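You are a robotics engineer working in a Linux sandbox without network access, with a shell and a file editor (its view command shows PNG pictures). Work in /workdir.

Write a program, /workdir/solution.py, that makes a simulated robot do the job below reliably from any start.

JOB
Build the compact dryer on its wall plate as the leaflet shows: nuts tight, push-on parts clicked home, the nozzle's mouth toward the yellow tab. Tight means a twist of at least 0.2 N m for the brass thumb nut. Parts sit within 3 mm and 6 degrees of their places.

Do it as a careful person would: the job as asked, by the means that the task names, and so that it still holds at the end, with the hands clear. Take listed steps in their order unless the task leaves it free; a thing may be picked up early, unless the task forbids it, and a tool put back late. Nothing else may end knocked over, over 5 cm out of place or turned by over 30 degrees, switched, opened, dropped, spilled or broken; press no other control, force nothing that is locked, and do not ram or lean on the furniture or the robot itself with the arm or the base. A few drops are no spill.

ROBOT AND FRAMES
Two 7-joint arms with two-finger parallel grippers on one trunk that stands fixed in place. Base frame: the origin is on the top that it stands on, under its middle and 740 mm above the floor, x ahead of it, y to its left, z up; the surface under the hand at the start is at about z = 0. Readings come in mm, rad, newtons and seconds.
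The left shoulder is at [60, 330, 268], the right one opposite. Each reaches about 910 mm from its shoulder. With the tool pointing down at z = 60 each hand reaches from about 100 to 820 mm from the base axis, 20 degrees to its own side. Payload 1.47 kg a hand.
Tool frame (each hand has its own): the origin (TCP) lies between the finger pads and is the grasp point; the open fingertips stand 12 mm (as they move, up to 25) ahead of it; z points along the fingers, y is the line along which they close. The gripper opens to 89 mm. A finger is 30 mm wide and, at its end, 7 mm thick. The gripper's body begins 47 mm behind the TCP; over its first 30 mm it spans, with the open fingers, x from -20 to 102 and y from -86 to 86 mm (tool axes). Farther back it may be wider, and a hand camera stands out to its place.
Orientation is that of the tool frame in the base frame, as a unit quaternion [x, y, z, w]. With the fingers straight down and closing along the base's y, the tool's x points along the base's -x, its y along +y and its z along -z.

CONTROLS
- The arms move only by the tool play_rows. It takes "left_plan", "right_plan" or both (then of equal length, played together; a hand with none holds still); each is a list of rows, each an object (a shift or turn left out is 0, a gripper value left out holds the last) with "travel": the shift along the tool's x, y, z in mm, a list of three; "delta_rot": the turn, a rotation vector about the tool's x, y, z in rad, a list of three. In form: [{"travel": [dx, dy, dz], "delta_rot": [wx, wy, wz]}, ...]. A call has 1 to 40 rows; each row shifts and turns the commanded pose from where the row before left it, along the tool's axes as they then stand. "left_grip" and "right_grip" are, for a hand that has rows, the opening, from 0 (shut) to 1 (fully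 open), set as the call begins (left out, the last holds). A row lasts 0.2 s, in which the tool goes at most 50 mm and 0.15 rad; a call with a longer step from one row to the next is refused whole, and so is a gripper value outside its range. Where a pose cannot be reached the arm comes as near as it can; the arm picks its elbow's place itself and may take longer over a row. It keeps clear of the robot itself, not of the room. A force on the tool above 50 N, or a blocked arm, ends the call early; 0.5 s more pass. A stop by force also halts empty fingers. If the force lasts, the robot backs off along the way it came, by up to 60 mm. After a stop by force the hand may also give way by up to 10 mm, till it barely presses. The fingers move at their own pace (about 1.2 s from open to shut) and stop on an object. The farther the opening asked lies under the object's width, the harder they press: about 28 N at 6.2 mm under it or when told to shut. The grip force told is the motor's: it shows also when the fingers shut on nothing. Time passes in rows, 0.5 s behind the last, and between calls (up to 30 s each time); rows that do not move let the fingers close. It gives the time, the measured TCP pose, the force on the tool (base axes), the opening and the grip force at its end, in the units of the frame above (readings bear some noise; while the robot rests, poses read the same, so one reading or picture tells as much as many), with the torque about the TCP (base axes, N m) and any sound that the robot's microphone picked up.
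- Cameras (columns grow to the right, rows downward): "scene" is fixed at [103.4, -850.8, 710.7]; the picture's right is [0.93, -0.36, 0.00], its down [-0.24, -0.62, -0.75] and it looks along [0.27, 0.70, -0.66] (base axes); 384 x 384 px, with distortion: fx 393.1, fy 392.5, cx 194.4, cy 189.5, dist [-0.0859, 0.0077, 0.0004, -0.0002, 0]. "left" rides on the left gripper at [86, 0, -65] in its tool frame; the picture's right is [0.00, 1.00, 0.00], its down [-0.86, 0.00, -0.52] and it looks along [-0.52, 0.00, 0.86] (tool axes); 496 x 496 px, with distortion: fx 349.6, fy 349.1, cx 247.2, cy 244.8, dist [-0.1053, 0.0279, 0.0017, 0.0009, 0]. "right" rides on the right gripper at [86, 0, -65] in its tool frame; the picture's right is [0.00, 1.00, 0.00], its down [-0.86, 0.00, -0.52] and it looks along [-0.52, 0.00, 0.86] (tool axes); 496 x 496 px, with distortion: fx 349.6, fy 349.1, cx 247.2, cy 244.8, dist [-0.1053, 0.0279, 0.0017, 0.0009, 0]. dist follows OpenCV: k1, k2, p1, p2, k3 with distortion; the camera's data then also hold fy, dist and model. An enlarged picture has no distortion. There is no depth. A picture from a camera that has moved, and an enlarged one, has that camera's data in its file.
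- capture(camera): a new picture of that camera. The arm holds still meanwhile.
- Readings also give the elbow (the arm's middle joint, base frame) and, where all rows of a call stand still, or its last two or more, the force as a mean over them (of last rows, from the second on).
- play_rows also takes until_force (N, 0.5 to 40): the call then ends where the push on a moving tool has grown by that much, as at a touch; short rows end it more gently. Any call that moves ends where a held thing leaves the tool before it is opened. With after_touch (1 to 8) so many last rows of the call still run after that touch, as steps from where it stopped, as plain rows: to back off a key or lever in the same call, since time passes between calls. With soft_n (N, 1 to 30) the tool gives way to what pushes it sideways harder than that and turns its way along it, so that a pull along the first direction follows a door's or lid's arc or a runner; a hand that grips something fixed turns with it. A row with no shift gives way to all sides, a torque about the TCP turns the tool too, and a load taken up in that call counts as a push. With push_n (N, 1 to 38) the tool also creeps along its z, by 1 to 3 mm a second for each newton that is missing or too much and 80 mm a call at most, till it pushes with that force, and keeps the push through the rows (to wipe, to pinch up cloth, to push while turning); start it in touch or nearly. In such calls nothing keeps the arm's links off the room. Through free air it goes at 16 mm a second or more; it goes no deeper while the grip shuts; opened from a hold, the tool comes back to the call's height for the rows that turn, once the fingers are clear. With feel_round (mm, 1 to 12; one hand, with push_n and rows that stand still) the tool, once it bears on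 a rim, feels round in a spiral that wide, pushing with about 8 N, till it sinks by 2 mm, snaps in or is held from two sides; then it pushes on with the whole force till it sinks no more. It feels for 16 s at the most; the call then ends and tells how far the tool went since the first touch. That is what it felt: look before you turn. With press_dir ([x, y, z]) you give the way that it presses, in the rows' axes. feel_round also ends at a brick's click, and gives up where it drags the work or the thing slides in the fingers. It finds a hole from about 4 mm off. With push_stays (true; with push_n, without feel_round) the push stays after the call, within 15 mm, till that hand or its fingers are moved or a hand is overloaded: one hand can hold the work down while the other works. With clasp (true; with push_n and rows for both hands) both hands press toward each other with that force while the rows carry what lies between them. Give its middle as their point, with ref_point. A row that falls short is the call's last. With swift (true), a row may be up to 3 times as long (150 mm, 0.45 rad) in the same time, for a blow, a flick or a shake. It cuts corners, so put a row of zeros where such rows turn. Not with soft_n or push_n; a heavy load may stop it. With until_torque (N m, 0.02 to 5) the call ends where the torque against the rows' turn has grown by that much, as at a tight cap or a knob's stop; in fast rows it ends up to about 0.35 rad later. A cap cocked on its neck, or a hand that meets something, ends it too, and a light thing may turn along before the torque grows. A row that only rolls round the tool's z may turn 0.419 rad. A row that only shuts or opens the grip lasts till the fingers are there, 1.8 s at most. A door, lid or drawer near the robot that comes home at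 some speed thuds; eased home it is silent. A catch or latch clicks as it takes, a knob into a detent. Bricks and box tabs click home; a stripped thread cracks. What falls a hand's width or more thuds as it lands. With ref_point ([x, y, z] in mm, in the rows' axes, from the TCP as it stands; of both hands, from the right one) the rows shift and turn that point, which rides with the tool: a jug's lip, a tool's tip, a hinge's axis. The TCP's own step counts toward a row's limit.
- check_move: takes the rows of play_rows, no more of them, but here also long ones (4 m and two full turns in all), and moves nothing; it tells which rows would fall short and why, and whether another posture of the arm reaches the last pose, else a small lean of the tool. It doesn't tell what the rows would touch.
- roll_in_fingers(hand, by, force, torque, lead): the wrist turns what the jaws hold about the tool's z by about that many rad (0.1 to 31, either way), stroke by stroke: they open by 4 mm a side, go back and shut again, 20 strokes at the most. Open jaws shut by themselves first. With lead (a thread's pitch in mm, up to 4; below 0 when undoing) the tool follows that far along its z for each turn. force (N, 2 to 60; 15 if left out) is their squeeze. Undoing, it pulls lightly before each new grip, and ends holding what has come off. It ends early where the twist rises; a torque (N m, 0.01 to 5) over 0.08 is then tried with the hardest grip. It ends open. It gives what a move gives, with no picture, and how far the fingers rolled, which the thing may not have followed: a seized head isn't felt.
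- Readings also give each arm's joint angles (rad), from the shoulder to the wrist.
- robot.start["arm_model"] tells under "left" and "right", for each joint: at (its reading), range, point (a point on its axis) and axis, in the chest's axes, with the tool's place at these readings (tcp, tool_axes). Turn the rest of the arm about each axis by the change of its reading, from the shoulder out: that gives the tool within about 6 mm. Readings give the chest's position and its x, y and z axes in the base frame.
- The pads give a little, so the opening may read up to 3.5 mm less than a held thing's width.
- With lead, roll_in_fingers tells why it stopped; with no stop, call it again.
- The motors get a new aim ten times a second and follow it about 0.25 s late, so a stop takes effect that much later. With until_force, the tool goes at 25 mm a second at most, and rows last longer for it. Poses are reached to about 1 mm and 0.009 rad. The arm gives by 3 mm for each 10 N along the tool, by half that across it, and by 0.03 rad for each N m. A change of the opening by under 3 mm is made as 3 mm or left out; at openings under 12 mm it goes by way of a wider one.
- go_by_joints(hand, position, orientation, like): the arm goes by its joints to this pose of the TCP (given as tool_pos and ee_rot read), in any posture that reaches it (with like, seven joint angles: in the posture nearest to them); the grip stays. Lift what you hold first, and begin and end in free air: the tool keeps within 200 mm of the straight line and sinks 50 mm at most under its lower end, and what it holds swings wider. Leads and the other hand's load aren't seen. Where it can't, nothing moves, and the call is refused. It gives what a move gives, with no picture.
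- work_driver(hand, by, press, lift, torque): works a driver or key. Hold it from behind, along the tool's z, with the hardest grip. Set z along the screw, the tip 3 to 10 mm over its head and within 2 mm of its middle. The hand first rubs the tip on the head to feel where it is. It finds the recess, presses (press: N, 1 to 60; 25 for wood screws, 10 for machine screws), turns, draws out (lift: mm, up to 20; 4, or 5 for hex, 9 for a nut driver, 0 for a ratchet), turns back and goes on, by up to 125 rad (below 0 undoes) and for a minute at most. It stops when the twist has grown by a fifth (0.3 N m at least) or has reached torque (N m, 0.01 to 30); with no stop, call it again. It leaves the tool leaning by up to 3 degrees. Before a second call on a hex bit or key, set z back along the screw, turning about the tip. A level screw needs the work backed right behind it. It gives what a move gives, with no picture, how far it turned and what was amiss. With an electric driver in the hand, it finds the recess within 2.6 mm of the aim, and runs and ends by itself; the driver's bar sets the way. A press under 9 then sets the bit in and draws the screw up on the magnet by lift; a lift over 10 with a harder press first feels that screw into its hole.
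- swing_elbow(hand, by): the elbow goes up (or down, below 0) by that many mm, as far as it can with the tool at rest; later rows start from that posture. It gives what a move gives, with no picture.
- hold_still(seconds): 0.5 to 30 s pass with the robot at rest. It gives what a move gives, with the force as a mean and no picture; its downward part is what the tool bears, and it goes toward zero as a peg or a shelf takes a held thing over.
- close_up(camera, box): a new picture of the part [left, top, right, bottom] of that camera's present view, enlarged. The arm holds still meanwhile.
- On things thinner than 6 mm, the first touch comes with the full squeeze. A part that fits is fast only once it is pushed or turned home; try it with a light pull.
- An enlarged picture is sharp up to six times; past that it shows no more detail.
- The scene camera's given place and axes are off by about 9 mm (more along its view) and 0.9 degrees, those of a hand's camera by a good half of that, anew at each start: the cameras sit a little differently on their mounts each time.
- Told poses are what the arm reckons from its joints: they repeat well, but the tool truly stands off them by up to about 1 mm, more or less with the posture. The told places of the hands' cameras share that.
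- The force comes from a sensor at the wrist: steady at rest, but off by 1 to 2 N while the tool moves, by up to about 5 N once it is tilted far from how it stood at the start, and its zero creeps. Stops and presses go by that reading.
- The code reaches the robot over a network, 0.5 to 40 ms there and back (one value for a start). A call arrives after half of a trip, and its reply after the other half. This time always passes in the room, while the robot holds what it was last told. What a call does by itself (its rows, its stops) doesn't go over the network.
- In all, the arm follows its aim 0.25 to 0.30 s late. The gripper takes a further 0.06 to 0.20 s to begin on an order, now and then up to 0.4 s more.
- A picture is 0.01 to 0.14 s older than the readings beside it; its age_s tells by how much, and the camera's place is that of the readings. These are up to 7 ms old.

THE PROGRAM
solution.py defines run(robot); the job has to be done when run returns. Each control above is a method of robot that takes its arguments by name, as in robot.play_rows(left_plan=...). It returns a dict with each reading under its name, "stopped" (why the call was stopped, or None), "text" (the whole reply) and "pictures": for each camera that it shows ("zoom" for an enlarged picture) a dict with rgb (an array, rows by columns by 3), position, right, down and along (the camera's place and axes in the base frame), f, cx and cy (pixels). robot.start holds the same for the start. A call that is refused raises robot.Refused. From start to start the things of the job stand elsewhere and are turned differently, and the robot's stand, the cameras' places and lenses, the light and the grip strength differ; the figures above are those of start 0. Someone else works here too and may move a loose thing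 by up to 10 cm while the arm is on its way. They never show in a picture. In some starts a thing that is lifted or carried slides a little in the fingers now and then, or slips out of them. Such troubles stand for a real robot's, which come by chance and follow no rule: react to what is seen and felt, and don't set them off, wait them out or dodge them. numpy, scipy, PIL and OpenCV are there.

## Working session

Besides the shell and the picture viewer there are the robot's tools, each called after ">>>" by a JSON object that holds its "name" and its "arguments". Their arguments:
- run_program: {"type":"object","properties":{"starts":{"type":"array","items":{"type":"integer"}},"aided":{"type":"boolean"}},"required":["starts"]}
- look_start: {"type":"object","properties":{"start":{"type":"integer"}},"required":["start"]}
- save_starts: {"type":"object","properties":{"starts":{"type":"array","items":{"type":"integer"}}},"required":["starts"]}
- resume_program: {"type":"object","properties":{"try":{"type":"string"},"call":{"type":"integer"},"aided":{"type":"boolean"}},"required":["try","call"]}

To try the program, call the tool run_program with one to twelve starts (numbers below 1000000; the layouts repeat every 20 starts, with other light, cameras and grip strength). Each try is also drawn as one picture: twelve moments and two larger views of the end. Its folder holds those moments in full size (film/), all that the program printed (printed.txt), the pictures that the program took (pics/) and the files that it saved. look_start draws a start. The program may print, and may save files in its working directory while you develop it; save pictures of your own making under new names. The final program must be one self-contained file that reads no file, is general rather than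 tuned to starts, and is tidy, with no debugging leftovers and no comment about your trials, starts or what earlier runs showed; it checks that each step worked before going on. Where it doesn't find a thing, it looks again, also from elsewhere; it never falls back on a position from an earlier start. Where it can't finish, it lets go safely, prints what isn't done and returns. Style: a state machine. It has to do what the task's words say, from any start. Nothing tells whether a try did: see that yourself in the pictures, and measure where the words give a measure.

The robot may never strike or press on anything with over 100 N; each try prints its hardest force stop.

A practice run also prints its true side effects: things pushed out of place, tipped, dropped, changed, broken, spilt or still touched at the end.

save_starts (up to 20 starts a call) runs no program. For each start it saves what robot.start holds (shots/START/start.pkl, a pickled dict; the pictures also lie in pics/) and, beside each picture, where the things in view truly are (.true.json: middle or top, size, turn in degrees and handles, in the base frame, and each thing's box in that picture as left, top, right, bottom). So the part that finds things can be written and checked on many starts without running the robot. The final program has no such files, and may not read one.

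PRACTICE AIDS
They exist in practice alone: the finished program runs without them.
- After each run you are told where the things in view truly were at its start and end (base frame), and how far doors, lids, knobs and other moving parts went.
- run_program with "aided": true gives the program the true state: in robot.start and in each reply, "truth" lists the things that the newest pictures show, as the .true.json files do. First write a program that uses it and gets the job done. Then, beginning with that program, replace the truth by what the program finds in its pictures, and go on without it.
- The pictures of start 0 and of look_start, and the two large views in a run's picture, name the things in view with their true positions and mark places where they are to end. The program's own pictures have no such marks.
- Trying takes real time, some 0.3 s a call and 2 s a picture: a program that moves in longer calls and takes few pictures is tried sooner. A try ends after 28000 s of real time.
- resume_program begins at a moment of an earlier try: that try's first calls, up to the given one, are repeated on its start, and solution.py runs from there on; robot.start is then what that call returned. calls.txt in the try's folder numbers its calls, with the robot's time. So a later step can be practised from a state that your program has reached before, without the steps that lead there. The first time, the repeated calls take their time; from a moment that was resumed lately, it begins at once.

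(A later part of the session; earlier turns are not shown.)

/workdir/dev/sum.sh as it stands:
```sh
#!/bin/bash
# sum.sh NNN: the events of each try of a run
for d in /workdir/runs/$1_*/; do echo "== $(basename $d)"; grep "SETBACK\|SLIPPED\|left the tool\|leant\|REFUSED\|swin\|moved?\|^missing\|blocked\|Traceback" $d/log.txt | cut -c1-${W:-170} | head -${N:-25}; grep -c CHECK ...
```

```bash
cd /workdir; cat src/a_geometry.py; cat src/b_things.py; cat dev/dbg.py
```

```text
import collections
import functools
import itertools

import cv2
import numpy as np
from scipy import ndimage
from scipy.spatial import ConvexHull
from scipy.spatial.transform import Rotation

# ---------------------------------------------------------------------------
# Poses: 4 x 4 matrices, lengths in mm, angles in degrees unless named rad
# ---------------------------------------------------------------------------

X, Y, Z = np.eye(3)


def frame(position=(0, 0, 0), axes=None):
    pose = np.eye(4)
    pose[:3, 3] = position
    if axes is not None:
        pose[:3, :3] = axes
    return pose


def shift(x=0.0, y=0.0, z=0.0):
    return frame((x, y, z))


def spin(rotvec):
    return cv2.Rodrigues(np.asarray(rotvec, float))[0]


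def turn(axis, degrees):
    return frame(axes=spin(np.asarray(axis) * np.radians(degrees)))


def rotvec_of(axes):
    return Rotation.from_matrix(axes[:3, :3]).as_rotvec()


def invert(pose):
    return frame(-pose[:3, :3].T @ pose[:3, 3], pose[:3, :3].T)


def place(pose, points):
    return np.asarray(points, float) @ pose[:3, :3].T + pose[:3, 3]


def nudge(pose, step):
    """The pose shifted by step[:3] and turned about its own origin by step[3:] (rad), in the outer axes."""
    return frame(pose[:3, 3] + step[:3], spin(step[3:]) @ pose[:3, :3])


def between(start, end, share):
    return nudge(start, share * np.r_[end[:3, 3] - start[:3, 3], rotvec_of(end @ invert(start))])


def gap(a, b):
    """Distance (mm) and angle (degrees) between two poses."""
    return np.linalg.norm(a[:3, 3] - b[:3, 3]), np.degrees(np.linalg.norm(rotvec_of(a @ invert(b))))


def heading(vector):
    return np.degrees(np.arctan2(vector[1], vector[0]))


def wrap(degrees):
    return (degrees + 180) % 360 - 180


def unit(vectors):
    return vectors / np.maximum(np.linalg.norm(vectors, axis=-1, keepdims=True), 1e-9)


def tipping(start, end):
    """The least turn that takes one direction to the other."""
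    return frame(axes=Rotation.align_vectors([end], [start])[0].as_matrix())


def circle(radius, z, at=(0, 0), count=24):
    angles = np.arange(count) * 2 * np.pi / count
    return np.c_[at[0] + radius * np.cos(angles), at[1] + radius * np.sin(angles), np.full(count, float(z))]


def rectangle(length, width, z, at=(0, 0)):
    return np.array([[at[0] + i * length / 2, at[1] + j * width / 2, z]
                     for i, j in ((-1, -1), (1, -1), (1, 1), (-1, 1))], float)


def brick(xs, ys, zs):
    return np.array(list(itertools.product(xs, ys, zs)), float)


class Solid:
    """A convex body, given by its corners, with a convex hole if it has one."""

    SKIN = 0.2

    def __init__(self, corners, hole=None):
        self.corners, self.hole_corners = np.asarray(corners, float), hole
        self.planes = self.planes_of(self.corners)
        self.hole = None if hole is None else self.planes_of(hole)

    def moved(self, pose):
        return Solid(place(pose, self.corners), None if self.hole is None else place(pose, self.hole_corners))

    @staticmethod
    def planes_of(corners):
        return np.unique(ConvexHull(corners).equations.round(5), axis=0)

    @staticmethod
    def passage(planes, points, rays, skin):
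        """Where each ray enters and leaves the body, as shares of its length."""
        height = points @ planes[:, :3].T + planes[:, 3] + skin
        slope = rays @ planes[:, :3].T
        slope[np.abs(slope) < 1e-9] = 1e-9
        crossing = -height / slope
        return np.where(slope < 0, crossing, 0).max(1).clip(0), np.where(slope > 0, crossing, 1).min(1)

    def encloses(self, points, depth):
        """Which of the points lie deeper than that in the body."""
        inside = (points @ self.planes[:, :3].T + self.planes[:, 3]).max(1) < -depth
        return inside if self.hole is None else inside & ((points @ self.hole[:, :3].T + self.hole[:, 3]).max(1) > depth)

    def hides(self, points, eye):
        enter, leave = self.passage(self.planes, points, eye - points, self.SKIN)
        hidden = enter < leave
        if self.hole is not None:
            hole_enter, hole_leave = self.passage(self.hole, points, eye - points, -self.SKIN)
            hidden &= (hole_enter > enter) | (hole_leave < leave)
        return hidden


class Shape:
    """What a thing looks like (its edges and round walls) and the room it takes (its solids)."""

    def __init__(self, spacing=2.0):
        self.spacing = spacing
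        self.points = np.zeros((0, 3))
        self.tangents = np.zeros((0, 3))
        self.walls = np.zeros((0, 5))
        self.solids = []

    def count(self, length):
        return max(2, int(round(length / self.spacing)))

    def add(self, points, tangents):
        self.points = np.vstack([self.points, points])
        self.tangents = np.vstack([self.tangents, np.broadcast_to(tangents, points.shape)])

    def line(self, start, end):
        start, end = np.asarray(start, float), np.asarray(end, float)
        count = self.count(np.linalg.norm(end - start))
        self.add(start + np.outer((np.arange(count) + 0.5) / count, end - start), unit(end - start))

    def loop(self, corners):
        for start, end in zip(corners, np.roll(corners, -1, axis=0)):
            self.line(start, end)

    def ring(self, radius, z, at=(0, 0)):
        points = circle(radius, z, at, max(12, self.count(2 * np.pi * radius)))
        self.add(points, np.cross(Z, unit(points - (*at, z))))

    def lathe(self, profile, at=(0, 0), bore=None, rings=None):
        """A round body from its outline of (radius, z); rings picks the corners of it that show as edges."""
        for index in range(len(profile)) if rings is None else rings:
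            self.ring(*profile[index], at)
        for (r0, z0), (r1, z1) in zip(profile, profile[1:]):
            if z1 - z0 > 3.5:
                count = self.count(z1 - z0)
                share = (np.arange(count) + 0.5) / count
                self.walls = np.vstack([self.walls, np.c_[np.tile(at, (count, 1)), r0 + (r1 - r0) * share,
                                                          z0 + (z1 - z0) * share,
                                                          np.full(count, (r1 - r0) / (z1 - z0))]])
        hole = bore and np.vstack([circle(bore * 1.01, z, at) for z in (profile[0][1] - 1, profile[-1][1] + 1)])
        self.solids.append(Solid(np.vstack([circle(r, z, at) for r, z in profile]), hole))

    def prism(self, layers, hole=None):
        """A body with flat faces from its horizontal sections, lowest first."""
        for layer in layers:
            self.loop(layer)
        for lower, upper in zip(layers, layers[1:]):
            if upper[0, 2] - lower[0, 2] > 5:
                for start, end in zip(lower, upper):
                    self.line(start, end)
        self.solids.append(Solid(np.vstack(layers), hole))

    def include(self, other, pose):
        """Take in another shape that stands upright at this pose."""
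        self.add(place(pose, other.points), other.tangents @ pose[:3, :3].T)
        centres = place(pose, other.walls[:, [0, 1, 3]])
        self.walls = np.vstack([self.walls, np.c_[centres[:, :2], other.walls[:, 2], centres[:, 2], other.walls[:, 4]]])
        self.solids += [solid.moved(pose) for solid in other.solids]

    def corners(self):
        return np.vstack([solid.corners for solid in self.solids])

    def edges(self, eye):
        """Edge points and their directions for an eye at this place: sharp edges and the outlines of walls."""
        points, tangents = [self.points], [self.tangents]
        centre, (radius, z, slope) = self.walls[:, :2], self.walls[:, 2:].T
        toward = eye[:2] - centre
        cosine = (radius + slope * (eye[2] - z)) / np.maximum(np.linalg.norm(toward, axis=1), 1e-6)
        shows = np.abs(cosine) < 0.95
        for side in (-1, 1):
            angle = np.arctan2(toward[:, 1], toward[:, 0]) + side * np.arccos(cosine.clip(-1, 1))
            out = np.c_[np.cos(angle), np.sin(angle)]
            points.append(np.c_[centre + radius[:, None] * out, z][shows])
            tangents.append(unit(np.c_[slope[:, None] * out, np.ones(len(z))])[shows])
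        return np.vstack(points), np.vstack(tangents)

    def hides(self, points, eye):
        hidden = np.zeros(len(points), bool)
        for solid in self.solids:
            hidden[~hidden] = solid.hides(points[~hidden], eye)
        return hidden


# ---------------------------------------------------------------------------
# The things. Each has its origin under its middle, z up, and x away from the yellow tab once it is fitted.
# ---------------------------------------------------------------------------

PLATE_TOP = 4.0
STUDS = ((36, -32), (36, 76))
POST_TOP, STUD_TOP = 66.6, 82.0


def plate_shape():
    shape = Shape(3.0)
    shape.prism([rectangle(184, 204, z) for z in (0, PLATE_TOP)])
    shape.prism([rectangle(16, 60, z, (-100, 0)) for z in (0, PLATE_TOP - 0.4)])
    for at, outer, inner, top in (((-48, 0), 24.5, 21, 18), ((36, 22), 26.9, 24, 19.9), ((-12, -66), 17, 14.2, 21.9)):
        shape.lathe([(outer, PLATE_TOP), (outer, top)], at, bore=inner)
        shape.ring(inner, PLATE_TOP, at)
        shape.ring(inner + 0.6, top - 0.6, at)
    for at, length, width, top in (((48, -68), 43, 35, 16), ((-60, -60), 23, 39, 14), ((-50, 62), 33, 21, 16)):
        hole = [rectangle(length - 5.8, width - 5.8, z, at) for z in (PLATE_TOP, top + 1)]
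        shape.prism([rectangle(length, width, z, at) for z in (PLATE_TOP, top)], np.vstack(hole))
        shape.loop(hole[0])
    for at in STUDS:
        shape.lathe([(6, PLATE_TOP), (6, POST_TOP)], at)
        shape.lathe([(3, POST_TOP), (3, STUD_TOP - 1), (2, STUD_TOP)], at, rings=[2])
    for side in (-1, 1):
        shape.solids.append(Solid(brick((80 * side, 84 * side), (-39, 51), (PLATE_TOP, 18))))
        shape.solids.append(Solid(brick((-29, 15), (90 * side, 94 * side), (PLATE_TOP, 18))))
    return shape


def block_shape(length, width, height):
    shape = Shape(1.5)
    shape.prism([rectangle(length - 2.4, width - 2.4, 0), rectangle(length, width, 2), rectangle(length, width, height)])
    return shape


def panel(x, ys, zs):
    return np.array([[x, ys[i], zs[j]] for i, j in ((0, 0), (1, 0), (1, 1), (0, 1))], float)


def fuse_shape():
    shape = block_shape(26, 14, 32)
    shape.loop(rectangle(18, 6.2, 32.1))
    return shape


def terminal_shape():
    shape = block_shape(16, 32, 28)
    for y in (-10, 0, 10):
        shape.ring(3.1, 28.1, (0, y))
    return shape


def timer_shape():
    shape = block_shape(36, 28, 42)
    shape.ring(8, 42.1)
    for x in (-18.1, 18.1):
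        shape.loop(panel(x, (-12, 12), (20, 36)))
    return shape


def motor_shape():
    shape = Shape(1.5)
    shape.lathe([(21.5, 0), (23, 1.5), (23, 34.4), (21.5, 35.9)], rings=[1, 2, 3])
    shape.lathe([(6, 35.9), (6, 37.2)], rings=[1])
    shape.lathe([(3, 37.2), (3, 52), (2, 53)], rings=[2])
    for radius, z in ((23, 17.5), (23, 29.5), (18.8, 35.9), (11.1, 35.9)):
        shape.ring(radius, z)
    return shape


def capacitor_shape():
    shape = Shape(1.5)
    shape.lathe([(12.4, 0), (13.5, 1.1), (13.5, 50.9), (12.4, 52)], rings=[1, 2])
    for radius, z in ((13.5, 42), (13.5, 47.9), (10.8, 52.1)):
        shape.ring(radius, z)
    return shape


def fan_shape():
    shape = Shape(1.5)
    shape.lathe([(28, 0), (28, 21.6)], bore=22.4)
    shape.lathe([(8, 2), (8, 15.6)], rings=[1])
    shape.lathe([(27.5, 0), (27.5, 2.2)], rings=[])
    for radius, z in ((22.4, 21.6), (28, 2.2), (28, 20.2), (3.35, 15.6)):
        shape.ring(radius, z)
    return shape


def housing_shape():
    shape = Shape(1.8)
    shape.lathe([(34.45, 0), (34.45, 44.4), (33, 45.8)], rings=[0, 1])
    shape.lathe([(20.5, 46), (20.5, 58.8), (19.5, 59.8)], bore=17, rings=[0, 1])
    shape.ring(17.05, 59.8)
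    shape.prism([rectangle(28, 29.7, z, (-43, -17.1)) for z in (1, 32.4)])
    for side in (-1, 1):
        shape.lathe([(9.5, 42.3), (9.5, 45.7)], (0, 54 * side), bore=4.1)
        shape.solids.append(Solid(brick((-8, 8), (30 * side, 49 * side), (42.3, 45.9))))
        for z in (42.3, 45.8):
            shape.ring(4.1, z, (0, 54 * side))
            for x in (-8, 8):
                shape.line((x, 35 * side, z), (x, 48 * side, z))
    return shape


def nut_shape():
    shape = Shape(1.0)
    shape.lathe([(7.6, 0), (7.6, 8.9)], rings=[0])
    shape.lathe([(12.4, 8.9), (12.4, 18.8), (11.5, 19.8)], rings=[0, 2])
    shape.ring(3.4, 19.8)
    return shape


def heater_shape():
    shape = Shape(1.5)
    shape.lathe([(18.4, 0), (20, 1.6), (20, 78)], rings=[1, 2])
    shape.ring(20, 16)
    shape.ring(17, 78)
    return shape


def filter_shape():
    shape = Shape(1.5)
    shape.lathe([(26.45, 0), (26.45, 18)])
    for radius in (5, 10, 15, 20):
        shape.ring(radius, 18)
    return shape


COVER_TOP = 96.3
COLLAR, BEZEL = (-48, 0), (-48, 56.7)


def cover_shape():
    shape = Shape(3.0)
    corners = [np.vstack([circle(radius, z, corner[:2], 12) for corner in rectangle(159, 179, 0)])
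               for radius, z in ((8, 0), (8, COVER_TOP - 4), (5.5, COVER_TOP - 0.5))]
    shape.solids.append(Solid(np.vstack(corners)))
    for z, inset in ((0, 0), (COVER_TOP - 2.6, 0.65)):
        for side in (-1, 1):
            shape.line((side * (87.5 - inset), -86, z), (side * (87.5 - inset), 86, z))
            shape.line((-76, side * (97.5 - inset), z), (76, side * (97.5 - inset), z))
    for slot in range(7):
        outline = rectangle(2.8, 65.7, COVER_TOP - 0.25, (15.3 + 7 * slot, 22.1))
        for side, shape.spacing in enumerate((0.6, 5.0, 0.6, 5.0)):
            shape.line(outline[side - 4], outline[side - 3])
    shape.spacing = 1.2
    shape.lathe([(22.95, COVER_TOP), (22.95, 110.5), (21.8, 111.8)], COLLAR, bore=18.7, rings=[0, 1])
    shape.lathe([(15.25, COVER_TOP), (15.25, 105.7)], BEZEL, bore=10.5, rings=[1])
    for radius, z, at in ((18.7, 111.8, COLLAR), (18.6, 96.4, COLLAR), (11.75, 105.7, BEZEL), (10.25, 104.1, BEZEL)):
        shape.ring(radius, z, at)
    return shape


def button_shape():
    shape = Shape(1.0)
    shape.lathe([(9.5, 0), (9.5, 7.9)], rings=[0])
    shape.lathe([(14, 7.9), (14, 16.4), (12, 18.4)])
    return shape


def nozzle_shape():
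    shape = Shape(1.5)
    shape.lathe([(27.05, 0), (27.05, 17.4), (26.9, 26), (23, 36.8), (12, 41), (1, 42)], rings=[0, 1, 3])
    shape.solids.append(Solid(brick((-37, -10), (-17.2, 17.2), (20, 35.7))))
    shape.spacing = 1.0
    shape.line((-36.4, -15, 36), (-36.4, 15, 36))
    for side in (-1, 1):
        shape.line((-35, 17.15 * side, 36), (-17, 17.15 * side, 36))
    shape.spacing = 2.0
    for y in range(-12, 13, 6):
        shape.loop(panel(-37.3, (y - 2.1, y + 2.1), (21.7, 34.9)))
    return shape


def leaflet_shape():
    """The leaflet on its stand, with the origin at the middle of its foot."""
    shape = Shape(8.0)
    shape.loop(np.array([[0, -210, 0], [0, 210, 0], [153, 210, 265], [153, -210, 265]], float))
    for x in range(0, 150, 10):
        shape.solids.append(Solid(brick((x + 3, 195), (-210, 210), (0, min(1.73 * (x + 3), 265)))))
    return shape


def robot_shape(bases):
    """The trunk and the upright parts of the arms, in the base frame."""
    shape = Shape()
    shape.solids += [Solid(np.vstack([circle(54, z) for z in (0, 100)])), Solid(brick((-60, 68), (-48, 48), (100, 140))),
                     Solid(brick((-60, 20), (-25, 25), (140, 300)))]
    for base in bases:
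        shape.solids += [Solid(np.vstack([circle(66, z, base) for z in (0, 14)])),
                         Solid(np.vstack([circle(58, z, base) for z in (0, 240)]))]
    return shape


def fingertip(width):
    """How far the fingertips stand ahead of the tool's origin at this opening."""
    return np.interp(width, (0, 22, 44.5, 66.3, 88.7), (24.5, 25.2, 23.4, 19.4, 12.2))


def gripper_shape(width):
    """The gripper with its camera, in the tool's frame."""
    shape, tip, pad = Shape(), fingertip(width), width / 2
    for side in (-1, 1):
        link = [(pad + 3, tip - 42), (pad + 19, tip - 42), (pad + 49, tip - 66), (pad + 44, tip - 84), (20, -90)]
        shape.solids += [Solid(brick((-15, 15), (side * pad, side * (pad + 7.5)), (tip - 11, tip))),
                         Solid(brick((-15, 15), (side * pad, side * (pad + 15)), (tip - 48, tip - 11))),
                         Solid([(x, side * y, z) for x in (-10, 10) for y, z in link])]
    camera = [(109, -85), (98, -67), (72, -83), (84, -101)]
    shape.solids += [Solid(np.vstack([rectangle(40, 104, -46), rectangle(76, 104, -145)])),
                     Solid(np.vstack([circle(40, z, count=10) for z in (-145, -290)])),
                     Solid(brick((-12, 12), (-57, 57), (-180, -152))),
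                     Solid(brick((-60, -30), (-18, 18), (-122, -81))),
                     Solid([(x, y, z) for y in (-16, 16) for x, z in camera]),
                     Solid([(x, y, z) for y in (-6, 6) for x, z in ((80, -88), (80, -102), (35, -112), (35, -130))])]
    return shape


def skin(shape, spacing):
    """Points all over the shape's solids, about that far apart."""
    points = []
    for solid in shape.solids:
        for a, b, c in solid.corners[ConvexHull(solid.corners).simplices]:
            steps = int(max(np.linalg.norm(a - b), np.linalg.norm(b - c), np.linalg.norm(c - a)) / spacing) + 1
            shares = np.array([(i, j, steps - i - j) for i in range(steps + 1) for j in range(steps + 1 - i)]) / steps
            points.append(shares @ (a, b, c))
    points = np.vstack(points)
    return np.vstack([shape.corners(), points[np.unique((points / spacing).round(), axis=0, return_index=True)[1]]])



# ---- development aids (not in the final program)
import pickle, os, time as _time
_LOG = open("log.txt", "w")
_T0 = _time.time()
def log(*a):
    if a[0] in ("CHECKPOINT", "SETBACK"): a += (f"wall {_time.time() - _T0:.0f} cpu {_time.process_time():.0f}",)
    if a[0] == "SETBACK" and _JOB[0].arm.robot.truth and _JOB[0].part:
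        key = _JOB[0].part.name.split()[-1]
        a += tuple(f"TRUE {t['centre']} {[v for k, v in t.items() if 'yaw' in k or 'turn' in k]}" for t in _JOB[0].arm.robot.truth if t["name"].endswith(key) and "centre" in t)
    _LOG.write(" ".join(str(np.round(x, 2)) if isinstance(x, (np.ndarray, float)) else str(x) for x in a) + "\n"); _LOG.flush()
np.set_printoptions(precision=2, suppress=True, linewidth=200)
_N = [0]
def show(tag, view, items):
    _N[0] += 1; os.makedirs("ov", exist_ok=True)
    im = (255 * (view.rgb[:, :, ::-1] / 255.) ** 0.75).astype('uint8').copy()
    for shape, pose in items:
        m = Match(view, shape, pose, 0.8)
        for p, s in zip(view.project(place(pose, m.points)), m.support()):
            cv2.circle(im, tuple((p * 16).round().astype(int).tolist()), 14, (0, 255, 0) if s > 0.5 else (255, 0, 255), -1, cv2.LINE_AA, 4)
    cv2.imwrite(f"ov/{_N[0]:03d}_{tag}.jpg", im, [1, 88])
    job = _JOB[0]
    pickle.dump(dict(png=cv2.imencode('.png', view.rgb)[1], focal=view.focal, centre=view.centre, pose=view.pose, told=view.told, poses=[p for _, p in items], tool=job.arm.pose, width=job.arm.width, held=job.held,
                     part=job.part and job.part.name, things={i: t.pose for i, t in enumerate([job.plate, job.leaflet, *job.parts])}), open(f"ov/{_N[0]:03d}_{tag}.pkl", "wb"))
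    log(f"  ov{_N[0]:03d}")
_JOB = [None]; OFFSET = {}
def checkpoint(job):
    st = dict(names=[t.name for t in [job.plate, job.leaflet, *job.parts]], things=[(t.pose, getattr(t, "fitted", None), t.last_seen) for t in [job.plate, job.leaflet, *job.parts]], bare=job.bare, arm=job.arms.index(job.arm),
              arms=[(a.mount, a.wood, a.parked) for a in job.arms], seen=job.plate_seen_by and job.plate_seen_by.side)
    t = job.arm.robot.n
    pickle.dump(st, open(f"ck_{t}.pkl", "wb")); log("CHECKPOINT", t)
def resume(job):
    _JOB[0] = job
    if job.arm.robot.start["time_s"] > 1:
        st = pickle.load(open(RESUME, "rb")); th = st["things"]
        if "names" not in st: th = th[:-2] + th[:-3:-1]
        for t, (p, f, l) in zip([job.plate, job.leaflet, *job.parts], th):
            t.pose = p
            if not isinstance(t, Part): continue
            t.last_seen = l
            if f is not None and f is not False: t.fitted, t.pose = True, None; job.plate.take_in(t)
        job.bare, job.arm = st["bare"], job.arms[st["arm"]]
        for a, (m, w, p) in zip(job.arms, st["arms"]): a.mount, a.wood, a.parked = m, w, p
        job.uncalibrated = []; job.plate_seen_by = job.arms[st["seen"] == "right"] if st.get("seen") else job.arm
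        job.start = job.choose
class Spy:
    def __init__(s, robot):
        s._r = robot; s.Refused = robot.Refused; s.start = dict(robot.start); s.n = 0; s.truth = robot.start.get("truth"); s.t = 0
        if s.start["time_s"] > 1:
            s.n = int(RESUME.split("_")[-1][:-4]) + 1
            old = pickle.load(open(os.path.dirname(RESUME) + "/start.pkl", "rb"))
            s.start = {**old, **robot.hold_still(seconds=0.5), "pictures": old["pictures"]}
        pickle.dump(s.start, open("start.pkl", "wb"))
    def __getattr__(s, name):
        f = getattr(s._r, name)
        def g(**k):
            s.n += 1
            if s.n > 2500: raise RuntimeError("too many calls")
            try: r = f(**k)
            except s.Refused as e: log(f"  #{s.n} {name} REFUSED", e); raise
            s.last = r
            if r.get("truth"): s.truth = r["truth"]
            h = k.get("hand") or ("left" if "left_plan" in k else "right")
            if name == "check_move":
                if "short" in r["text"]: log(f"  #{s.n} check:", r["text"][:200])
            elif h + "_tool_pos" in r:
                s.t = r["time_s"]
                extra = [l for l in r["text"].split("\n") if not l.startswith(("left_", "right_", "chest", "time_s", "left joints", "right joints"))]
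                log(f"  #{s.n} t{r['time_s']} {name[:4]} {h[0]}", " ".join(f"{a.replace(h + '_', '')}={len(b) if a.endswith('plan') else round(b, 2) if isinstance(b, float) else b}" for a, b in k.items() if a not in ("position", "orientation", "like", "hand")),
                    r[h + "_tool_pos"], "F", r[h + "_wrist_force"], "w", r[h + "_gripper_width"], f"e{r[h + '_elbow'][2]:.0f}" + (" J" + str(np.round(r[h + "_joint angles"], 1)) if abs(r[h + "_joint angles"][2]) > 0.7 else ""), " | ".join(extra).replace("the force on the tool changed by as much as was asked", "FORCE").split("; the commanded pose now")[0])
            return r
        return g

def keep_hunt(job, part, views, tints, spot, spread, top):
    _N[0] += 1
    key = part.name.split()[-1]
    true = [t["centre"] for t in (job.arm.robot.truth or []) if t["name"].endswith(key) and "centre" in t]
    log("HUNT", _N[0], part.name, spot, spread, top, "TRUE", true)
    pickle.dump(dict(part=job.parts.index(part), tints=[np.packbits(t) for t in tints], spot=spot, spread=spread, top=top, true=true,
                     things=[(t.pose, getattr(t, "fitted", None)) for t in [job.plate, job.leaflet, *job.parts]],
                     views=[dict(png=cv2.imencode('.png', v.rgb)[1], focal=v.focal, centre=v.centre, pose=v.pose, tool=v.blockers[0][1]) for v in views]), open(f"hunt_{_N[0]:03d}.pkl", "wb"))
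```

```bash
cd /workdir; N=60 W=200 dev/sum.sh 024; grep -n "HUNT\|^hunted\|DROPPING" runs/024_start22/log.txt | cut -c1-200
```

```text
== 024_start22
  #49 t71.0 swin r by=95.87 [335.1, 39.5, 202.2] F [-0.2, 0.2, 0.1] w 88.8 e551 J[-0.3  0.2  1.2  2.  -0.1  1.2 -2.2] 
  #65 t92.2 swin r by=67.75 [303.8, -185.1, 420.0] F [0.6, -0.3, -0.7] w 88.8 e450 
missing []
SETBACK dropped on purpose wall 143 cpu 30 TRUE [238.0, 125.0, 16.0] [-143.0]
SLIPPED
SETBACK the terminal block has moved wall 226 cpu 38 TRUE [212.0, -283.0, 8.0] [70.0]
SLIPPED
SLIPPED
SETBACK dropped on purpose wall 317 cpu 48 TRUE [357.0, -122.0, 14.0] [134.0]
SETBACK dropped on purpose wall 384 cpu 55 TRUE [405.0, 72.0, 37.0] [-66.0]
SETBACK the left arm did not get there: stopped in row 12 (left hand): the force on the tool passed its limit at 57 N (the readings are from after the stop); the commanded pose is now the measured one
SETBACK the left arm did not get there: it fell short wall 408 cpu 59 TRUE [405.0, 72.0, 37.0] [-66.0]
SETBACK the left arm did not get there: stopped in row 8 (left hand): the force on the tool passed its limit at 58 N (the readings are from after the stop); the commanded pose is now the measured one 
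SETBACK dropped on purpose wall 537 cpu 109 TRUE [311.0, 47.0, 30.0] [165.0]
  #553 t852.9 swin l by=94.24 [-28.0, 514.8, 195.8] F [0.9, 0.7, -0.1] w 88.8 e438 stops so far: 3, the hardest at 58 N
  #555 t857.2 swin l by=71.39 [-34.9, 528.0, 194.7] F [0.8, 0.7, -0.2] w 88.8 e471 stops so far: 3, the hardest at 58 N
  #603 t946.5 swin l by=187.48 [189.3, 518.9, 195.1] F [0.6, 1.0, -0.8] w 88.8 e481 stops so far: 3, the hardest at 58 N
SETBACK the capacitor was not found wall 808 cpu 217 TRUE [311.0, 46.0, 30.0] [165.0]
  #742 t1124.7 swin r by=83.77 [57.6, -57.0, 380.3] F [-1.0, -0.1, -0.8] w 88.8 e508 stops so far: 3, the hardest at 58 N
  #784 t1216.9 swin r by=74.91 [-13.4, -517.1, 194.9] F [-0.3, 0.2, -0.5] w 88.8 e459 stops so far: 3, the hardest at 58 N
  #789 t1224.6 swin r by=74.98 [-24.9, -546.5, 194.4] F [-0.7, 0.2, -0.6] w 88.8 e487 stops so far: 3, the hardest at 58 N
  #809 t1259.3 swin r by=122.7 [-29.2, -135.7, 294.8] F [-0.7, -0.1, -0.7] w 88.8 e458 stops so far: 3, the hardest at 58 N
  #819 t1284.0 swin r by=147.63 [271.0, -379.0, 297.5] F [-0.8, -0.1, -0.9] w 88.8 e464 stops so far: 3, the hardest at 58 N
  #821 t1288.7 swin r by=66.18 [115.6, -537.9, 193.5] F [-0.3, -0.2, -0.7] w 88.8 e472 stops so far: 3, the hardest at 58 N
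  #826 t1296.4 swin r by=101.19 [124.1, -569.0, 194.6] F [-0.8, 0.1, -0.6] w 88.8 e498 stops so far: 3, the hardest at 58 N
  #879 t1383.4 swin l by=116.69 [-27.6, 514.9, 194.8] F [0.6, 0.8, -0.7] w 88.8 e439 stops so far: 3, the hardest at 58 N
  #881 t1387.7 swin l by=71.49 [-34.5, 529.2, 194.9] F [0.7, 0.9, -0.5] w 88.8 e471 stops so far: 3, the hardest at 58 N
  #890 t1407.8 swin l by=69.33 [345.4, 326.4, 346.8] F [0.4, 0.9, -0.5] w 88.8 e464 stops so far: 3, the hardest at 58 N
SETBACK the capacitor was not found wall 1067 cpu 315 TRUE [311.0, 46.0, 30.0] [165.0]
  #971 t1490.5 swin r by=105.63 [427.0, -20.0, 416.2] F [-0.8, -0.3, -0.5] w 88.8 e560 J[-0.4 -0.2  1.   1.7 -0.   1.4  0.9] stops so far: 3, the hardest at 58 N
  #1078 t1675.2 swin l by=77.14 [542.9, 695.4, 195.5] F [-0.1, 1.2, -1.0] w 88.8 e519 J[ 1.9 -0.4 -2.7  1.8  0.4  0.9 -1.5] stops so far: 3, the hardest at 58 N
  #1105 t1725.2 swin l by=77.7 [157.3, -54.8, 417.3] F [-0.3, 1.4, -1.1] w 88.8 e518 J[ 3.   0.7 -2.3  1.9  0.8  1.8 -1.5] left hand out of reach, approached as far as the arm can: row 1 | stops so fa
SETBACK the capacitor was not found wall 1290 cpu 399 TRUE [311.0, 46.0, 30.0] [165.0]
SETBACK the capacitor was not found wall 1497 cpu 481 TRUE [311.0, 46.0, 30.0] [165.0]
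  #1390 t2134.7 swin r by=124.14 [-4.1, -123.9, 250.2] F [-1.2, 0.3, -0.3] w 88.8 e460 stops so far: 3, the hardest at 58 N
  #1432 t2229.3 swin r by=67.97 [-15.0, -156.6, 195.9] F [-1.7, 0.7, -0.1] w 88.8 e350 J[-1.3  1.4  2.6  3.1 -0.1  1.3 -1.3] stops so far: 3, the hardest at 58 N
  #1441 t2244.0 swin r by=81.11 [-72.8, -160.2, 293.3] F [-1.4, 0.3, -0.2] w 88.8 e475 J[-0.7  1.   3.   2.6 -0.1  1.5 -0.5] stops so far: 3, the hardest at 58 N
  #1451 t2265.7 swin r by=67.37 [466.3, -386.8, 423.9] F [-1.1, 0.2, 0.2] w 88.8 e560 J[-2.7  0.3  2.7  1.8 -0.1  1.5 -0. ] stops so far: 3, the hardest at 58 N
  #1468 t2294.0 swin l by=94.84 [-40.2, 554.0, 194.5] F [-0.7, 1.5, -0.6] w 88.8 e493 stops so far: 3, the hardest at 58 N
  #1477 t2311.8 swin l by=159.89 [287.2, 481.0, 195.9] F [-0.8, 1.4, -0.7] w 88.8 e342 J[-1.2 -1.4  1.   2.9  0.7  1.1  0.7] left hand out of reach, approached as far as the arm can: row 1 | stops so 
  #1486 t2324.3 swin l by=61.1 [256.5, 552.0, 195.6] F [-0.8, 1.3, -1.0] w 88.8 e537 stops so far: 3, the hardest at 58 N
SETBACK the capacitor was not found wall 1724 cpu 566 TRUE [311.0, 46.0, 30.0] [165.0]
  #1632 t2528.5 swin r by=113.22 [234.1, -574.0, 194.9] F [-1.7, -0.1, 0.0] w 88.8 e485 J[-3.1  0.9  2.3  2.6 -0.7  1.3  2.2] right hand out of reach, approached as far as the arm can: row 1 | stops s
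  #1636 t2532.9 swin r by=156.46 [273.6, -558.7, 194.7] F [-1.7, 0.0, -0.1] w 88.8 e501 J[-3.   0.8  2.3  2.6 -0.6  1.2  0.8] right hand out of reach, approached as far as the arm can: row 1 | stops s
  #1638 t2536.9 swin r by=130.8 [308.9, -541.3, 195.1] F [-1.7, -0.3, 0.0] w 88.8 e516 J[-3.1  0.7  2.4  2.6 -0.5  1.1 -0.5] right hand out of reach, approached as far as the arm can: row 1 | stops so
  #1654 t2564.3 swin r by=82.81 [-39.8, -543.4, 195.2] F [-1.8, 0.0, -0.1] w 88.8 e481 stops so far: 3, the hardest at 58 N
  #1684 t2626.5 swin l by=114.04 [-93.9, 111.3, 194.9] F [-1.1, 1.5, -1.2] w 88.8 e467 stops so far: 3, the hardest at 58 N
  #1817 t2798.9 swin r by=75.9 [297.3, -179.2, 416.3] F [-2.2, -0.3, 0.3] w 88.8 e497 stops so far: 3, the hardest at 58 N
SETBACK the capacitor was not found wall 1952 cpu 649 TRUE [311.0, 46.0, 30.0] [165.0]
  #1931 t2984.3 swin l by=61.52 [435.2, 732.6, 194.5] F [-0.2, 1.6, -0.6] w 88.8 e535 J[-0.1  0.3 -0.8  1.9  0.2  1.   0.1] stops so far: 3, the hardest at 58 N
SETBACK the capacitor was not found wall 2188 cpu 732 TRUE [311.0, 46.0, 30.0] [165.0]
5
== 024_start26
missing []
SLIPPED
SETBACK dropped on purpose wall 182 cpu 33 TRUE [252.0, 114.0, 8.0] [99.0]
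SLIPPED
  #288 t423.8 play r plan=10 [345.2, 15.2, 91.7] F [0.8, -0.3, -0.9] w 24.0 e501 stopped in row 9 (right hand): the held thing left the tool; the commanded pose is now the measured one
SETBACK the right arm did not get there: stopped in row 9 (right hand): the held thing left the tool; the commanded pose is now the measured one wall 277 cpu 43 TRUE [255.0, 102.0, 16.0] [-180.0]
SETBACK dropped on purpose wall 367 cpu 57 TRUE [406.0, 207.0, 38.0] [133.0]
SETBACK the left arm did not get there: it fell short wall 378 cpu 58 TRUE [406.0, 207.0, 38.0] [133.0]
SETBACK the left arm did not get there: it fell short wall 388 cpu 59 TRUE [406.0, 207.0, 38.0] [133.0]
SETBACK the left arm did not get there: it fell short wall 399 cpu 61 TRUE [406.0, 207.0, 38.0] [133.0]
SETBACK dropped on purpose wall 503 cpu 106 TRUE [132.0, 41.0, 14.0] [-80.0]
  #507 t766.8 play r plan=9 [150.5, 56.9, 95.4] F [0.7, -0.1, -0.4] w 14.7 e552 stopped in row 7 (right hand): the held thing left the tool; the commanded pose is now the measured one
SETBACK the right arm did not get there: stopped in row 7 (right hand): the held thing left the tool; the commanded pose is now the measured one wall 522 cpu 109 TRUE [113.0, 74.0, 14.0] [87.0]
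  #548 t830.9 play l plan=15 [256.4, 24.8, 383.8] F [0.0, -0.3, -0.5] w 14.7 e500 heard: thud, thud, thud | stopped in row 9 (left hand): the held thing left the tool; the commanded pose is now the me
SETBACK the left arm did not get there: stopped in row 9 (left hand): the held thing left the tool; the commanded pose is now the measured one wall 556 cpu 115 TRUE [374.0, -371.0, 48.0] [8.0]
  #565 t857.3 swin r by=107.34 [0.9, -52.7, 384.8] F [-1.4, -0.1, -0.2] w 42.3 e504 
  #585 t880.0 swin l by=71.39 [-76.1, 403.5, 195.2] F [-0.2, 0.1, -0.4] w 88.8 e368 
  #591 t896.1 swin l by=106.67 [86.6, 79.1, 366.9] F [-0.5, -0.2, -0.5] w 88.8 e483 
  #596 t904.7 swin l by=112.21 [-194.0, 172.4, 195.2] F [-0.4, 0.2, -0.1] w 88.8 e540 
  #684 t1075.8 swin l by=92.74 [-48.1, 138.7, 233.8] F [0.0, -0.1, -0.2] w 88.8 e474 
SETBACK dropped on purpose wall 811 cpu 194 TRUE [370.0, 187.0, 33.0] [-153.0]
SETBACK dropped on purpose wall 922 cpu 231 TRUE [406.0, -98.0, 30.0] [-85.0]
SETBACK dropped on purpose wall 966 cpu 238 TRUE [400.0, 2.0, 10.0] [152.0] TRUE [360.0, 169.0, 14.0] [97.0]
SETBACK no hand reaches the thumb nut wall 1002 cpu 266 TRUE [400.0, 2.0, 10.0] [152.0] TRUE [360.0, 169.0, 14.0] [97.0]
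SETBACK no hand reaches the thumb nut wall 1003 cpu 267 TRUE [400.0, 2.0, 10.0] [152.0] TRUE [360.0, 169.0, 14.0] [97.0]
SETBACK no hand reaches the thumb nut wall 1004 cpu 268 TRUE [400.0, 2.0, 10.0] [152.0] TRUE [360.0, 169.0, 14.0] [97.0]
SETBACK no hand reaches the thumb nut wall 1005 cpu 269 TRUE [400.0, 2.0, 10.0] [152.0] TRUE [360.0, 169.0, 14.0] [97.0]
SETBACK no hand reaches the thumb nut wall 1006 cpu 270 TRUE [400.0, 2.0, 10.0] [152.0] TRUE [360.0, 169.0, 14.0] [97.0]
SETBACK no hand reaches the thumb nut wall 1007 cpu 271 TRUE [400.0, 2.0, 10.0] [152.0] TRUE [360.0, 169.0, 14.0] [97.0]
SETBACK no hand reaches the thumb nut wall 1008 cpu 272 TRUE [400.0, 2.0, 10.0] [152.0] TRUE [360.0, 169.0, 14.0] [97.0]
8
230:DROPPING fuse carrier [292.53 108.51  52.51]
589:DROPPING timer [401.59 -50.33  62.35]
726:DROPPING motor [406.69  86.08 118.39]
801:HUNT 75 motor [363.88  40.4    0.  ] 125 82.0 TRUE [[405.0, 72.0, 37.0]]
818:hunted motor 0.98 [404.69  72.37  37.51] [0.54 0.5  0.68] False
946:DROPPING capacitor [359.29  -4.72  72.81]
968:HUNT 91 capacitor [364.1   45.36   0.  ] 125 82.0 TRUE [[311.0, 46.0, 30.0]]
985:hunted capacitor -0.45 [350.09 -26.24 -14.11] [0.17 0.24 0.96] False
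1023:HUNT 103 capacitor [-61.68 494.68   0.  ] 20 30 TRUE [[311.0, 46.0, 30.0]]
1040:hunted capacitor -0.34 [-78.69 494.54   8.89] [ 0.54 -0.29 -0.79] False
1056:HUNT 107 capacitor [416.93 592.96   0.  ] 20 30 TRUE [[311.0, 46.0, 30.0]]
1073:hunted capacitor -0.33 [424.98 582.96   8.41] [-0.42  0.34  0.84] False
1089:HUNT 111 capacitor [415.56 643.77   0.  ] 20 30 TRUE [[311.0, 46.0, 30.0]]
1106:hunted capacitor 0.09 [405.58 625.62  12.83] [0.43 0.73 0.53] False
1122:HUNT 115 capacitor [416.86 695.46   0.  ] 20 30 TRUE [[311.0, 46.0, 30.0]]
1139:hunted capacitor 0.02 [403.72 681.98  15.04] [0.43 0.44 0.79] False
1154:HUNT 119 capacitor [146.93 525.82   0.  ] 20 30 TRUE [[311.0, 46.0, 30.0]]
1171:hunted capacitor 0.22 [154.05 530.38  23.48] [-0.72 -0.03 -0.69] False
1187:HUNT 123 capacitor [614.29 524.47   0.  ] 20 30 TRUE [[311.0, 46.0, 30.0]]
1204:hunted capacitor 0.06 [612.07 529.84  22.65] [ 0.46 -0.03 -0.89] False
1218:HUNT 127 capacitor [283.32 525.48   0.  ] 20 30 TRUE [[311.0, 46.0, 30.0]]
1235:hunted capacitor 0.26 [284.41 529.86  18.02] [-0.96  0.01  0.28] False
1396:HUNT 168 capacitor [ -55.86 -117.15    0.  ] 20 30 TRUE [[311.0, 46.0, 30.0]]
1413:hunted capacitor -0.01 [ -78.03 -107.47   15.53] [ 0.52 -0.39 -0.75] False
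1442:HUNT 171 capacitor [364.1   45.36   0.  ] 125 82.0 TRUE [[311.0, 46.0, 30.0]]
1459:hunted capacitor -0.4 [354.31 -21.85 -16.89] [-0.06 -0.06  1.  ] False
1485:HUNT 176 capacitor [  17.21 -543.88    0.  ] 20 30 TRUE [[311.0, 46.0, 30.0]]
1502:hunted capacitor 0.28 [  18.91 -569.64   26.41] [-0.08 -0.1  -0.99] False
1531:HUNT 183 capacitor [ -60.6 -159.9    0. ] 20 30 TRUE [[311.0, 46.0, 30.0]]
1548:hunted capacitor -0.25 [ -77.03 -141.22    9.42] [ 0.56 -0.35 -0.75] False
1569:HUNT 187 capacitor [ 156.19 -542.16    0.  ] 20 30 TRUE [[311.0, 46.0, 30.0]]
1586:hunted capacitor 0.3 [ 141.67 -558.32   26.09] [-0.3  -0.28  0.91] False
1600:HUNT 191 capacitor [ 391.31 -540.86    0.  ] 20 30 TRUE [[311.0, 46.0, 30.0]]
1617:hunted capacitor 0.19 [ 382.99 -544.48   59.31] [-0.03 -0.11 -0.99] False
1639:HUNT 196 capacitor [-62.07 163.71   0.  ] 20 30 TRUE [[311.0, 46.0, 30.0]]
1656:hunted capacitor -0.65 [-69.67 185.46  -1.57] [ 0.02 -0.79 -0.61] False
1694:HUNT 208 capacitor [-61.26 495.74   0.  ] 20 30 TRUE [[311.0, 46.0, 30.0]]
1711:hunted capacitor -0.69 [-77.34 493.09  -3.89] [ 0.46 -0.28 -0.84] False
1874:HUNT 243 capacitor [364.1   45.36   0.  ] 125 82.0 TRUE [[311.0, 46.0, 30.0]]
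1891:hunted capacitor -0.28 [351.97 -33.77  -1.08] [0.18 0.55 0.81] False
1917:HUNT 248 capacitor [ 452.05 -546.61    0.  ] 20 30 TRUE [[311.0, 46.0, 30.0]]
1934:hunted capacitor 0.21 [ 432.43 -565.01   10.64] [-0.07  1.    0.05] False
1959:HUNT 253 capacitor [413.67 615.15   0.  ] 20 30 TRUE [[311.0, 46.0, 30.0]]
1976:hunted capacitor -0.12 [401.89 598.65   8.63] [ 0.59 -0.41  0.7 ] False
2010:HUNT 265 capacitor [413.25 645.22   0.  ] 20 30 TRUE [[311.0, 46.0, 30.0]]
2027:hunted capacitor 0.41 [411.23 639.77  40.09] [ 0.08 -0.01 -1.  ] False
2048:HUNT 269 capacitor [414.42 694.96   0.  ] 20 30 TRUE [[311.0, 46.0, 30.0]]
2065:hunted capacitor 0.39 [413.2  686.31  37.05] [-0.02  0.13 -0.99] False
2081:HUNT 273 capacitor [640.83 523.05   0.  ] 20 30 TRUE [[311.0, 46.0, 30.0]]
2098:hunted capacitor 0.19 [631.36 520.9   31.25] [-0.12  0.08 -0.99] False
2221:HUNT 301 capacitor [364.1   45.36   0.  ] 125 82.0 TRUE [[311.0, 46.0, 30.0]]
2238:hunted capacitor -0.3 [356.19 -20.9    0.87] [-0.18  0.29  0.94] False
2270:HUNT 306 capacitor [312.19 523.07   0.  ] 20 30 TRUE [[311.0, 46.0, 30.0]]
2287:hunted capacitor -0.38 [294.97 529.82   0.97] [-0.91 -0.04 -0.42] False
2315:HUNT 316 capacitor [417.61 589.07   0.  ] 20 30 TRUE [[311.0, 46.0, 30.0]]
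2332:hunted capacitor -0.18 [425.63 582.65  11.65] [-0.41  0.36  0.84] False
2346:HUNT 320 capacitor [417.25 692.1    0.  ] 20 30 TRUE [[311.0, 46.0, 30.0]]
2363:hunted capacitor -0.26 [413.72 692.94  14.02] [-0.04  0.18  0.98] False
2379:HUNT 324 capacitor [415.59 640.82   0.  ] 20 30 TRUE [[311.0, 46.0, 30.0]]
2396:hunted capacitor -0.05 [402.29 628.41  12.27] [0.42 0.51 0.75] False
2410:HUNT 328 capacitor [131.86 528.32   0.  ] 20 30 TRUE [[311.0, 46.0, 30.0]]
2427:hunted capacitor -0.1 [144.36 520.27  16.39] [-0.51  0.01 -0.86] False
2443:HUNT 332 capacitor [372.1 527.2   0. ] 20 30 TRUE [[311.0, 46.0, 30.0]]
2460:hunted capacitor 0.25 [384.06 528.37  57.65] [-0.28 -0.06 -0.96] False
2476:HUNT 336 capacitor [619.06 525.98   0.  ] 20 30 TRUE [[311.0, 46.0, 30.0]]
2493:hunted capacitor 0.3 [614.03 530.02  26.85] [ 0.38 -0.04 -0.92] False
2642:HUNT 365 capacitor [ 455.18 -542.7     0.  ] 20 30 TRUE [[311.0, 46.0, 30.0]]
2659:hunted capacitor 0.23 [ 455.4  -555.83   61.51] [ 0.21  0.34 -0.92] False
2675:HUNT 369 capacitor [364.1   45.36   0.  ] 125 82.0 TRUE [[311.0, 46.0, 30.0]]
2692:hunted capacitor -0.11 [358.03 -25.12   5.99] [-0.22  0.38  0.9 ] False
2720:HUNT 374 capacitor [ -55.62 -151.11    0.  ] 20 30 TRUE [[311.0, 46.0, 30.0]]
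2737:hunted capacitor -0.31 [ -67.87 -136.88   16.19] [ 0.01 -0.12 -0.99] False
2776:HUNT 380 capacitor [-56.41 514.59   0.  ] 20 30 TRUE [[311.0, 46.0, 30.0]]
2793:hunted capacitor 0.27 [-68.57 504.64  50.53] [ 0.06 -0.04 -1.  ] False
2811:HUNT 384 capacitor [286.94 521.64   0.  ] 20 30 TRUE [[311.0, 46.0, 30.0]]
2828:hunted capacitor -0.16 [307.71 529.4    6.03] [ 0.93 -0.02 -0.36] False
2872:HUNT 401 capacitor [413.81 693.65   0.  ] 20 30 TRUE [[311.0, 46.0, 30.0]]
2889:hunted capacitor -0.05 [404.95 676.42  10.69] [0.4  0.66 0.63] False
2905:HUNT 405 capacitor [412.19 642.38   0.  ] 20 30 TRUE [[311.0, 46.0, 30.0]]
2922:hunted capacitor 0.28 [406.91 624.1   19.15] [0.27 0.79 0.55] False
3037:HUNT 429 capacitor [364.1   45.36   0.  ] 125 82.0 TRUE [[311.0, 46.0, 30.0]]
3054:hunted capacitor -0.49 [347.7  -28.66 -12.31] [0.37 0.41 0.83] False
3083:HUNT 435 capacitor [ 267.07 -547.11    0.  ] 20 30 TRUE [[311.0, 46.0, 30.0]]
3100:hunted capacitor -0.17 [ 283.37 -559.16   11.73] [ 0.51  0.38 -0.77] False
3120:HUNT 439 capacitor [ -55.64 -503.32    0.  ] 20 30 TRUE [[311.0, 46.0, 30.0]]
3137:hunted capacitor 0.35 [ -84.87 -498.69   39.68] [ 0.5   0.05 -0.87] False
3194:HUNT 445 capacitor [-87.02  71.81   0.  ] 20 30 TRUE [[311.0, 46.0, 30.0]]
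3211:hunted capacitor 0.29 [-75.08  58.93  56.21] [ 0.13  0.41 -0.9 ] False
3242:HUNT 456 capacitor [413.46 694.85   0.  ] 20 30 TRUE [[311.0, 46.0, 30.0]]
3259:hunted capacitor 0.04 [405.04 672.88  12.07] [0.41 0.75 0.51] False
3275:HUNT 460 capacitor [411.67 644.04   0.  ] 20 30 TRUE [[311.0, 46.0, 30.0]]
3292:hunted capacitor -0.02 [404.17 624.15  12.39] [0.35 0.74 0.57] False
3308:HUNT 464 capacitor [413.04 592.71   0.  ] 20 30 TRUE [[311.0, 46.0, 30.0]]
3325:hunted capacitor -0.06 [400.52 581.57  10.37] [0.67 0.41 0.62] False
3471:HUNT 486 capacitor [364.1   45.36   0.  ] 125 82.0 TRUE [[311.0, 46.0, 30.0]]
3488:hunted capacitor -0.06 [353.23 -30.19   7.7 ] [0.15 0.63 0.77] False
3514:HUNT 491 capacitor [ 450.12 -545.87    0.  ] 20 30 TRUE [[311.0, 46.0, 30.0]]
3531:hunted capacitor -0.28 [ 452.73 -555.31   10.99] [ 0.11  0.23 -0.97] False
3555:HUNT 496 capacitor [408.5 612.3   0. ] 20 30 TRUE [[311.0, 46.0, 30.0]]
3572:hunted capacitor -0.07 [401.63 601.8    9.61] [ 0.57 -0.53  0.63] False
3606:HUNT 508 capacitor [413.86 644.74   0.  ] 20 30 TRUE [[311.0, 46.0, 30.0]]
3623:hunted capacitor -0.03 [402.42 652.03  10.71] [ 0.58 -0.56  0.59] False
3640:HUNT 512 capacitor [414.33 695.27   0.  ] 20 30 TRUE [[311.0, 46.0, 30.0]]
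3657:hunted capacitor 0.39 [412.12 686.    36.7 ] [ 0.03  0.17 -0.99] False
3675:HUNT 516 capacitor [639.38 522.92   0.  ] 20 30 TRUE [[311.0, 46.0, 30.0]]
3692:hunted capacitor -0.21 [660.97 530.    14.65] [-0.49 -0.02 -0.87] False
```

```bash
cd /workdir; grep -n "over 50\|above 50\|force stop\|stopped" runs/024_start22/log.txt | grep -v FORCE | cut -c1-260 | head -20; cat runs/024_start22/printed.txt | tail -5; ls runs/024_start22 | head -50
```

```text
748:  #410 t609.1 play l plan=13 [713.1, 242.3, 205.1] F [-0.9, -1.0, -0.1] w 88.8 e515 stops so far: 1, the hardest at 57 N | stopped in row 12 (left hand): the force on the tool passed its limit at 57 N (the readings are from after the stop); the commanded p
749:SETBACK the left arm did not get there: stopped in row 12 (left hand): the force on the tool passed its limit at 57 N (the readings are from after the stop); the commanded pose is now the measured one wall 399 cpu 58 TRUE [405.0, 72.0, 37.0] [-66.0]
768:  #425 t625.2 play l plan=3 [721.2, 259.5, 214.5] F [-0.2, 0.0, -0.1] w 88.8 e501 stops so far: 2, the hardest at 57 N | stopped in row 3 (left hand): the force on the tool passed its limit at 50 N (the readings are from after the stop); the commanded pose
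781:  #437 t641.8 play l plan=10 [719.2, 253.3, 202.6] F [-0.2, -1.6, 1.0] w 88.8 e515 stops so far: 3, the hardest at 58 N | stopped in row 8 (left hand): the force on the tool passed its limit at 58 N (the readings are from after the stop); the commanded pos
782:SETBACK the left arm did not get there: stopped in row 8 (left hand): the force on the tool passed its limit at 58 N (the readings are from after the stop); the commanded pose is now the measured one wall 422 cpu 62 TRUE [405.0, 72.0, 37.0] [-66.0]
Not fitted: capacitor, fan, fan housing, thumb nut, thumb nut, heater, air filter, cover, button cap, nozzle (the capacitor was not found).
calls.txt
ck_219.pkl
ck_282.pkl
ck_374.pkl
ck_496.pkl
ck_90.pkl
film
film.png
hunt_075.pkl
hunt_091.pkl
hunt_103.pkl
hunt_107.pkl
hunt_111.pkl
hunt_115.pkl
hunt_119.pkl
hunt_123.pkl
hunt_127.pkl
hunt_168.pkl
hunt_171.pkl
hunt_176.pkl
hunt_183.pkl
hunt_187.pkl
hunt_191.pkl
hunt_196.pkl
hunt_208.pkl
hunt_243.pkl
hunt_248.pkl
hunt_253.pkl
hunt_265.pkl
hunt_269.pkl
hunt_273.pkl
hunt_301.pkl
hunt_306.pkl
hunt_316.pkl
hunt_320.pkl
hunt_324.pkl
hunt_328.pkl
hunt_332.pkl
hunt_336.pkl
hunt_365.pkl
hunt_369.pkl
hunt_374.pkl
hunt_380.pkl
hunt_384.pkl
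hunt_401.pkl
hunt_405.pkl
hunt_429.pkl
hunt_435.pkl
hunt_439.pkl
hunt_445.pkl
```

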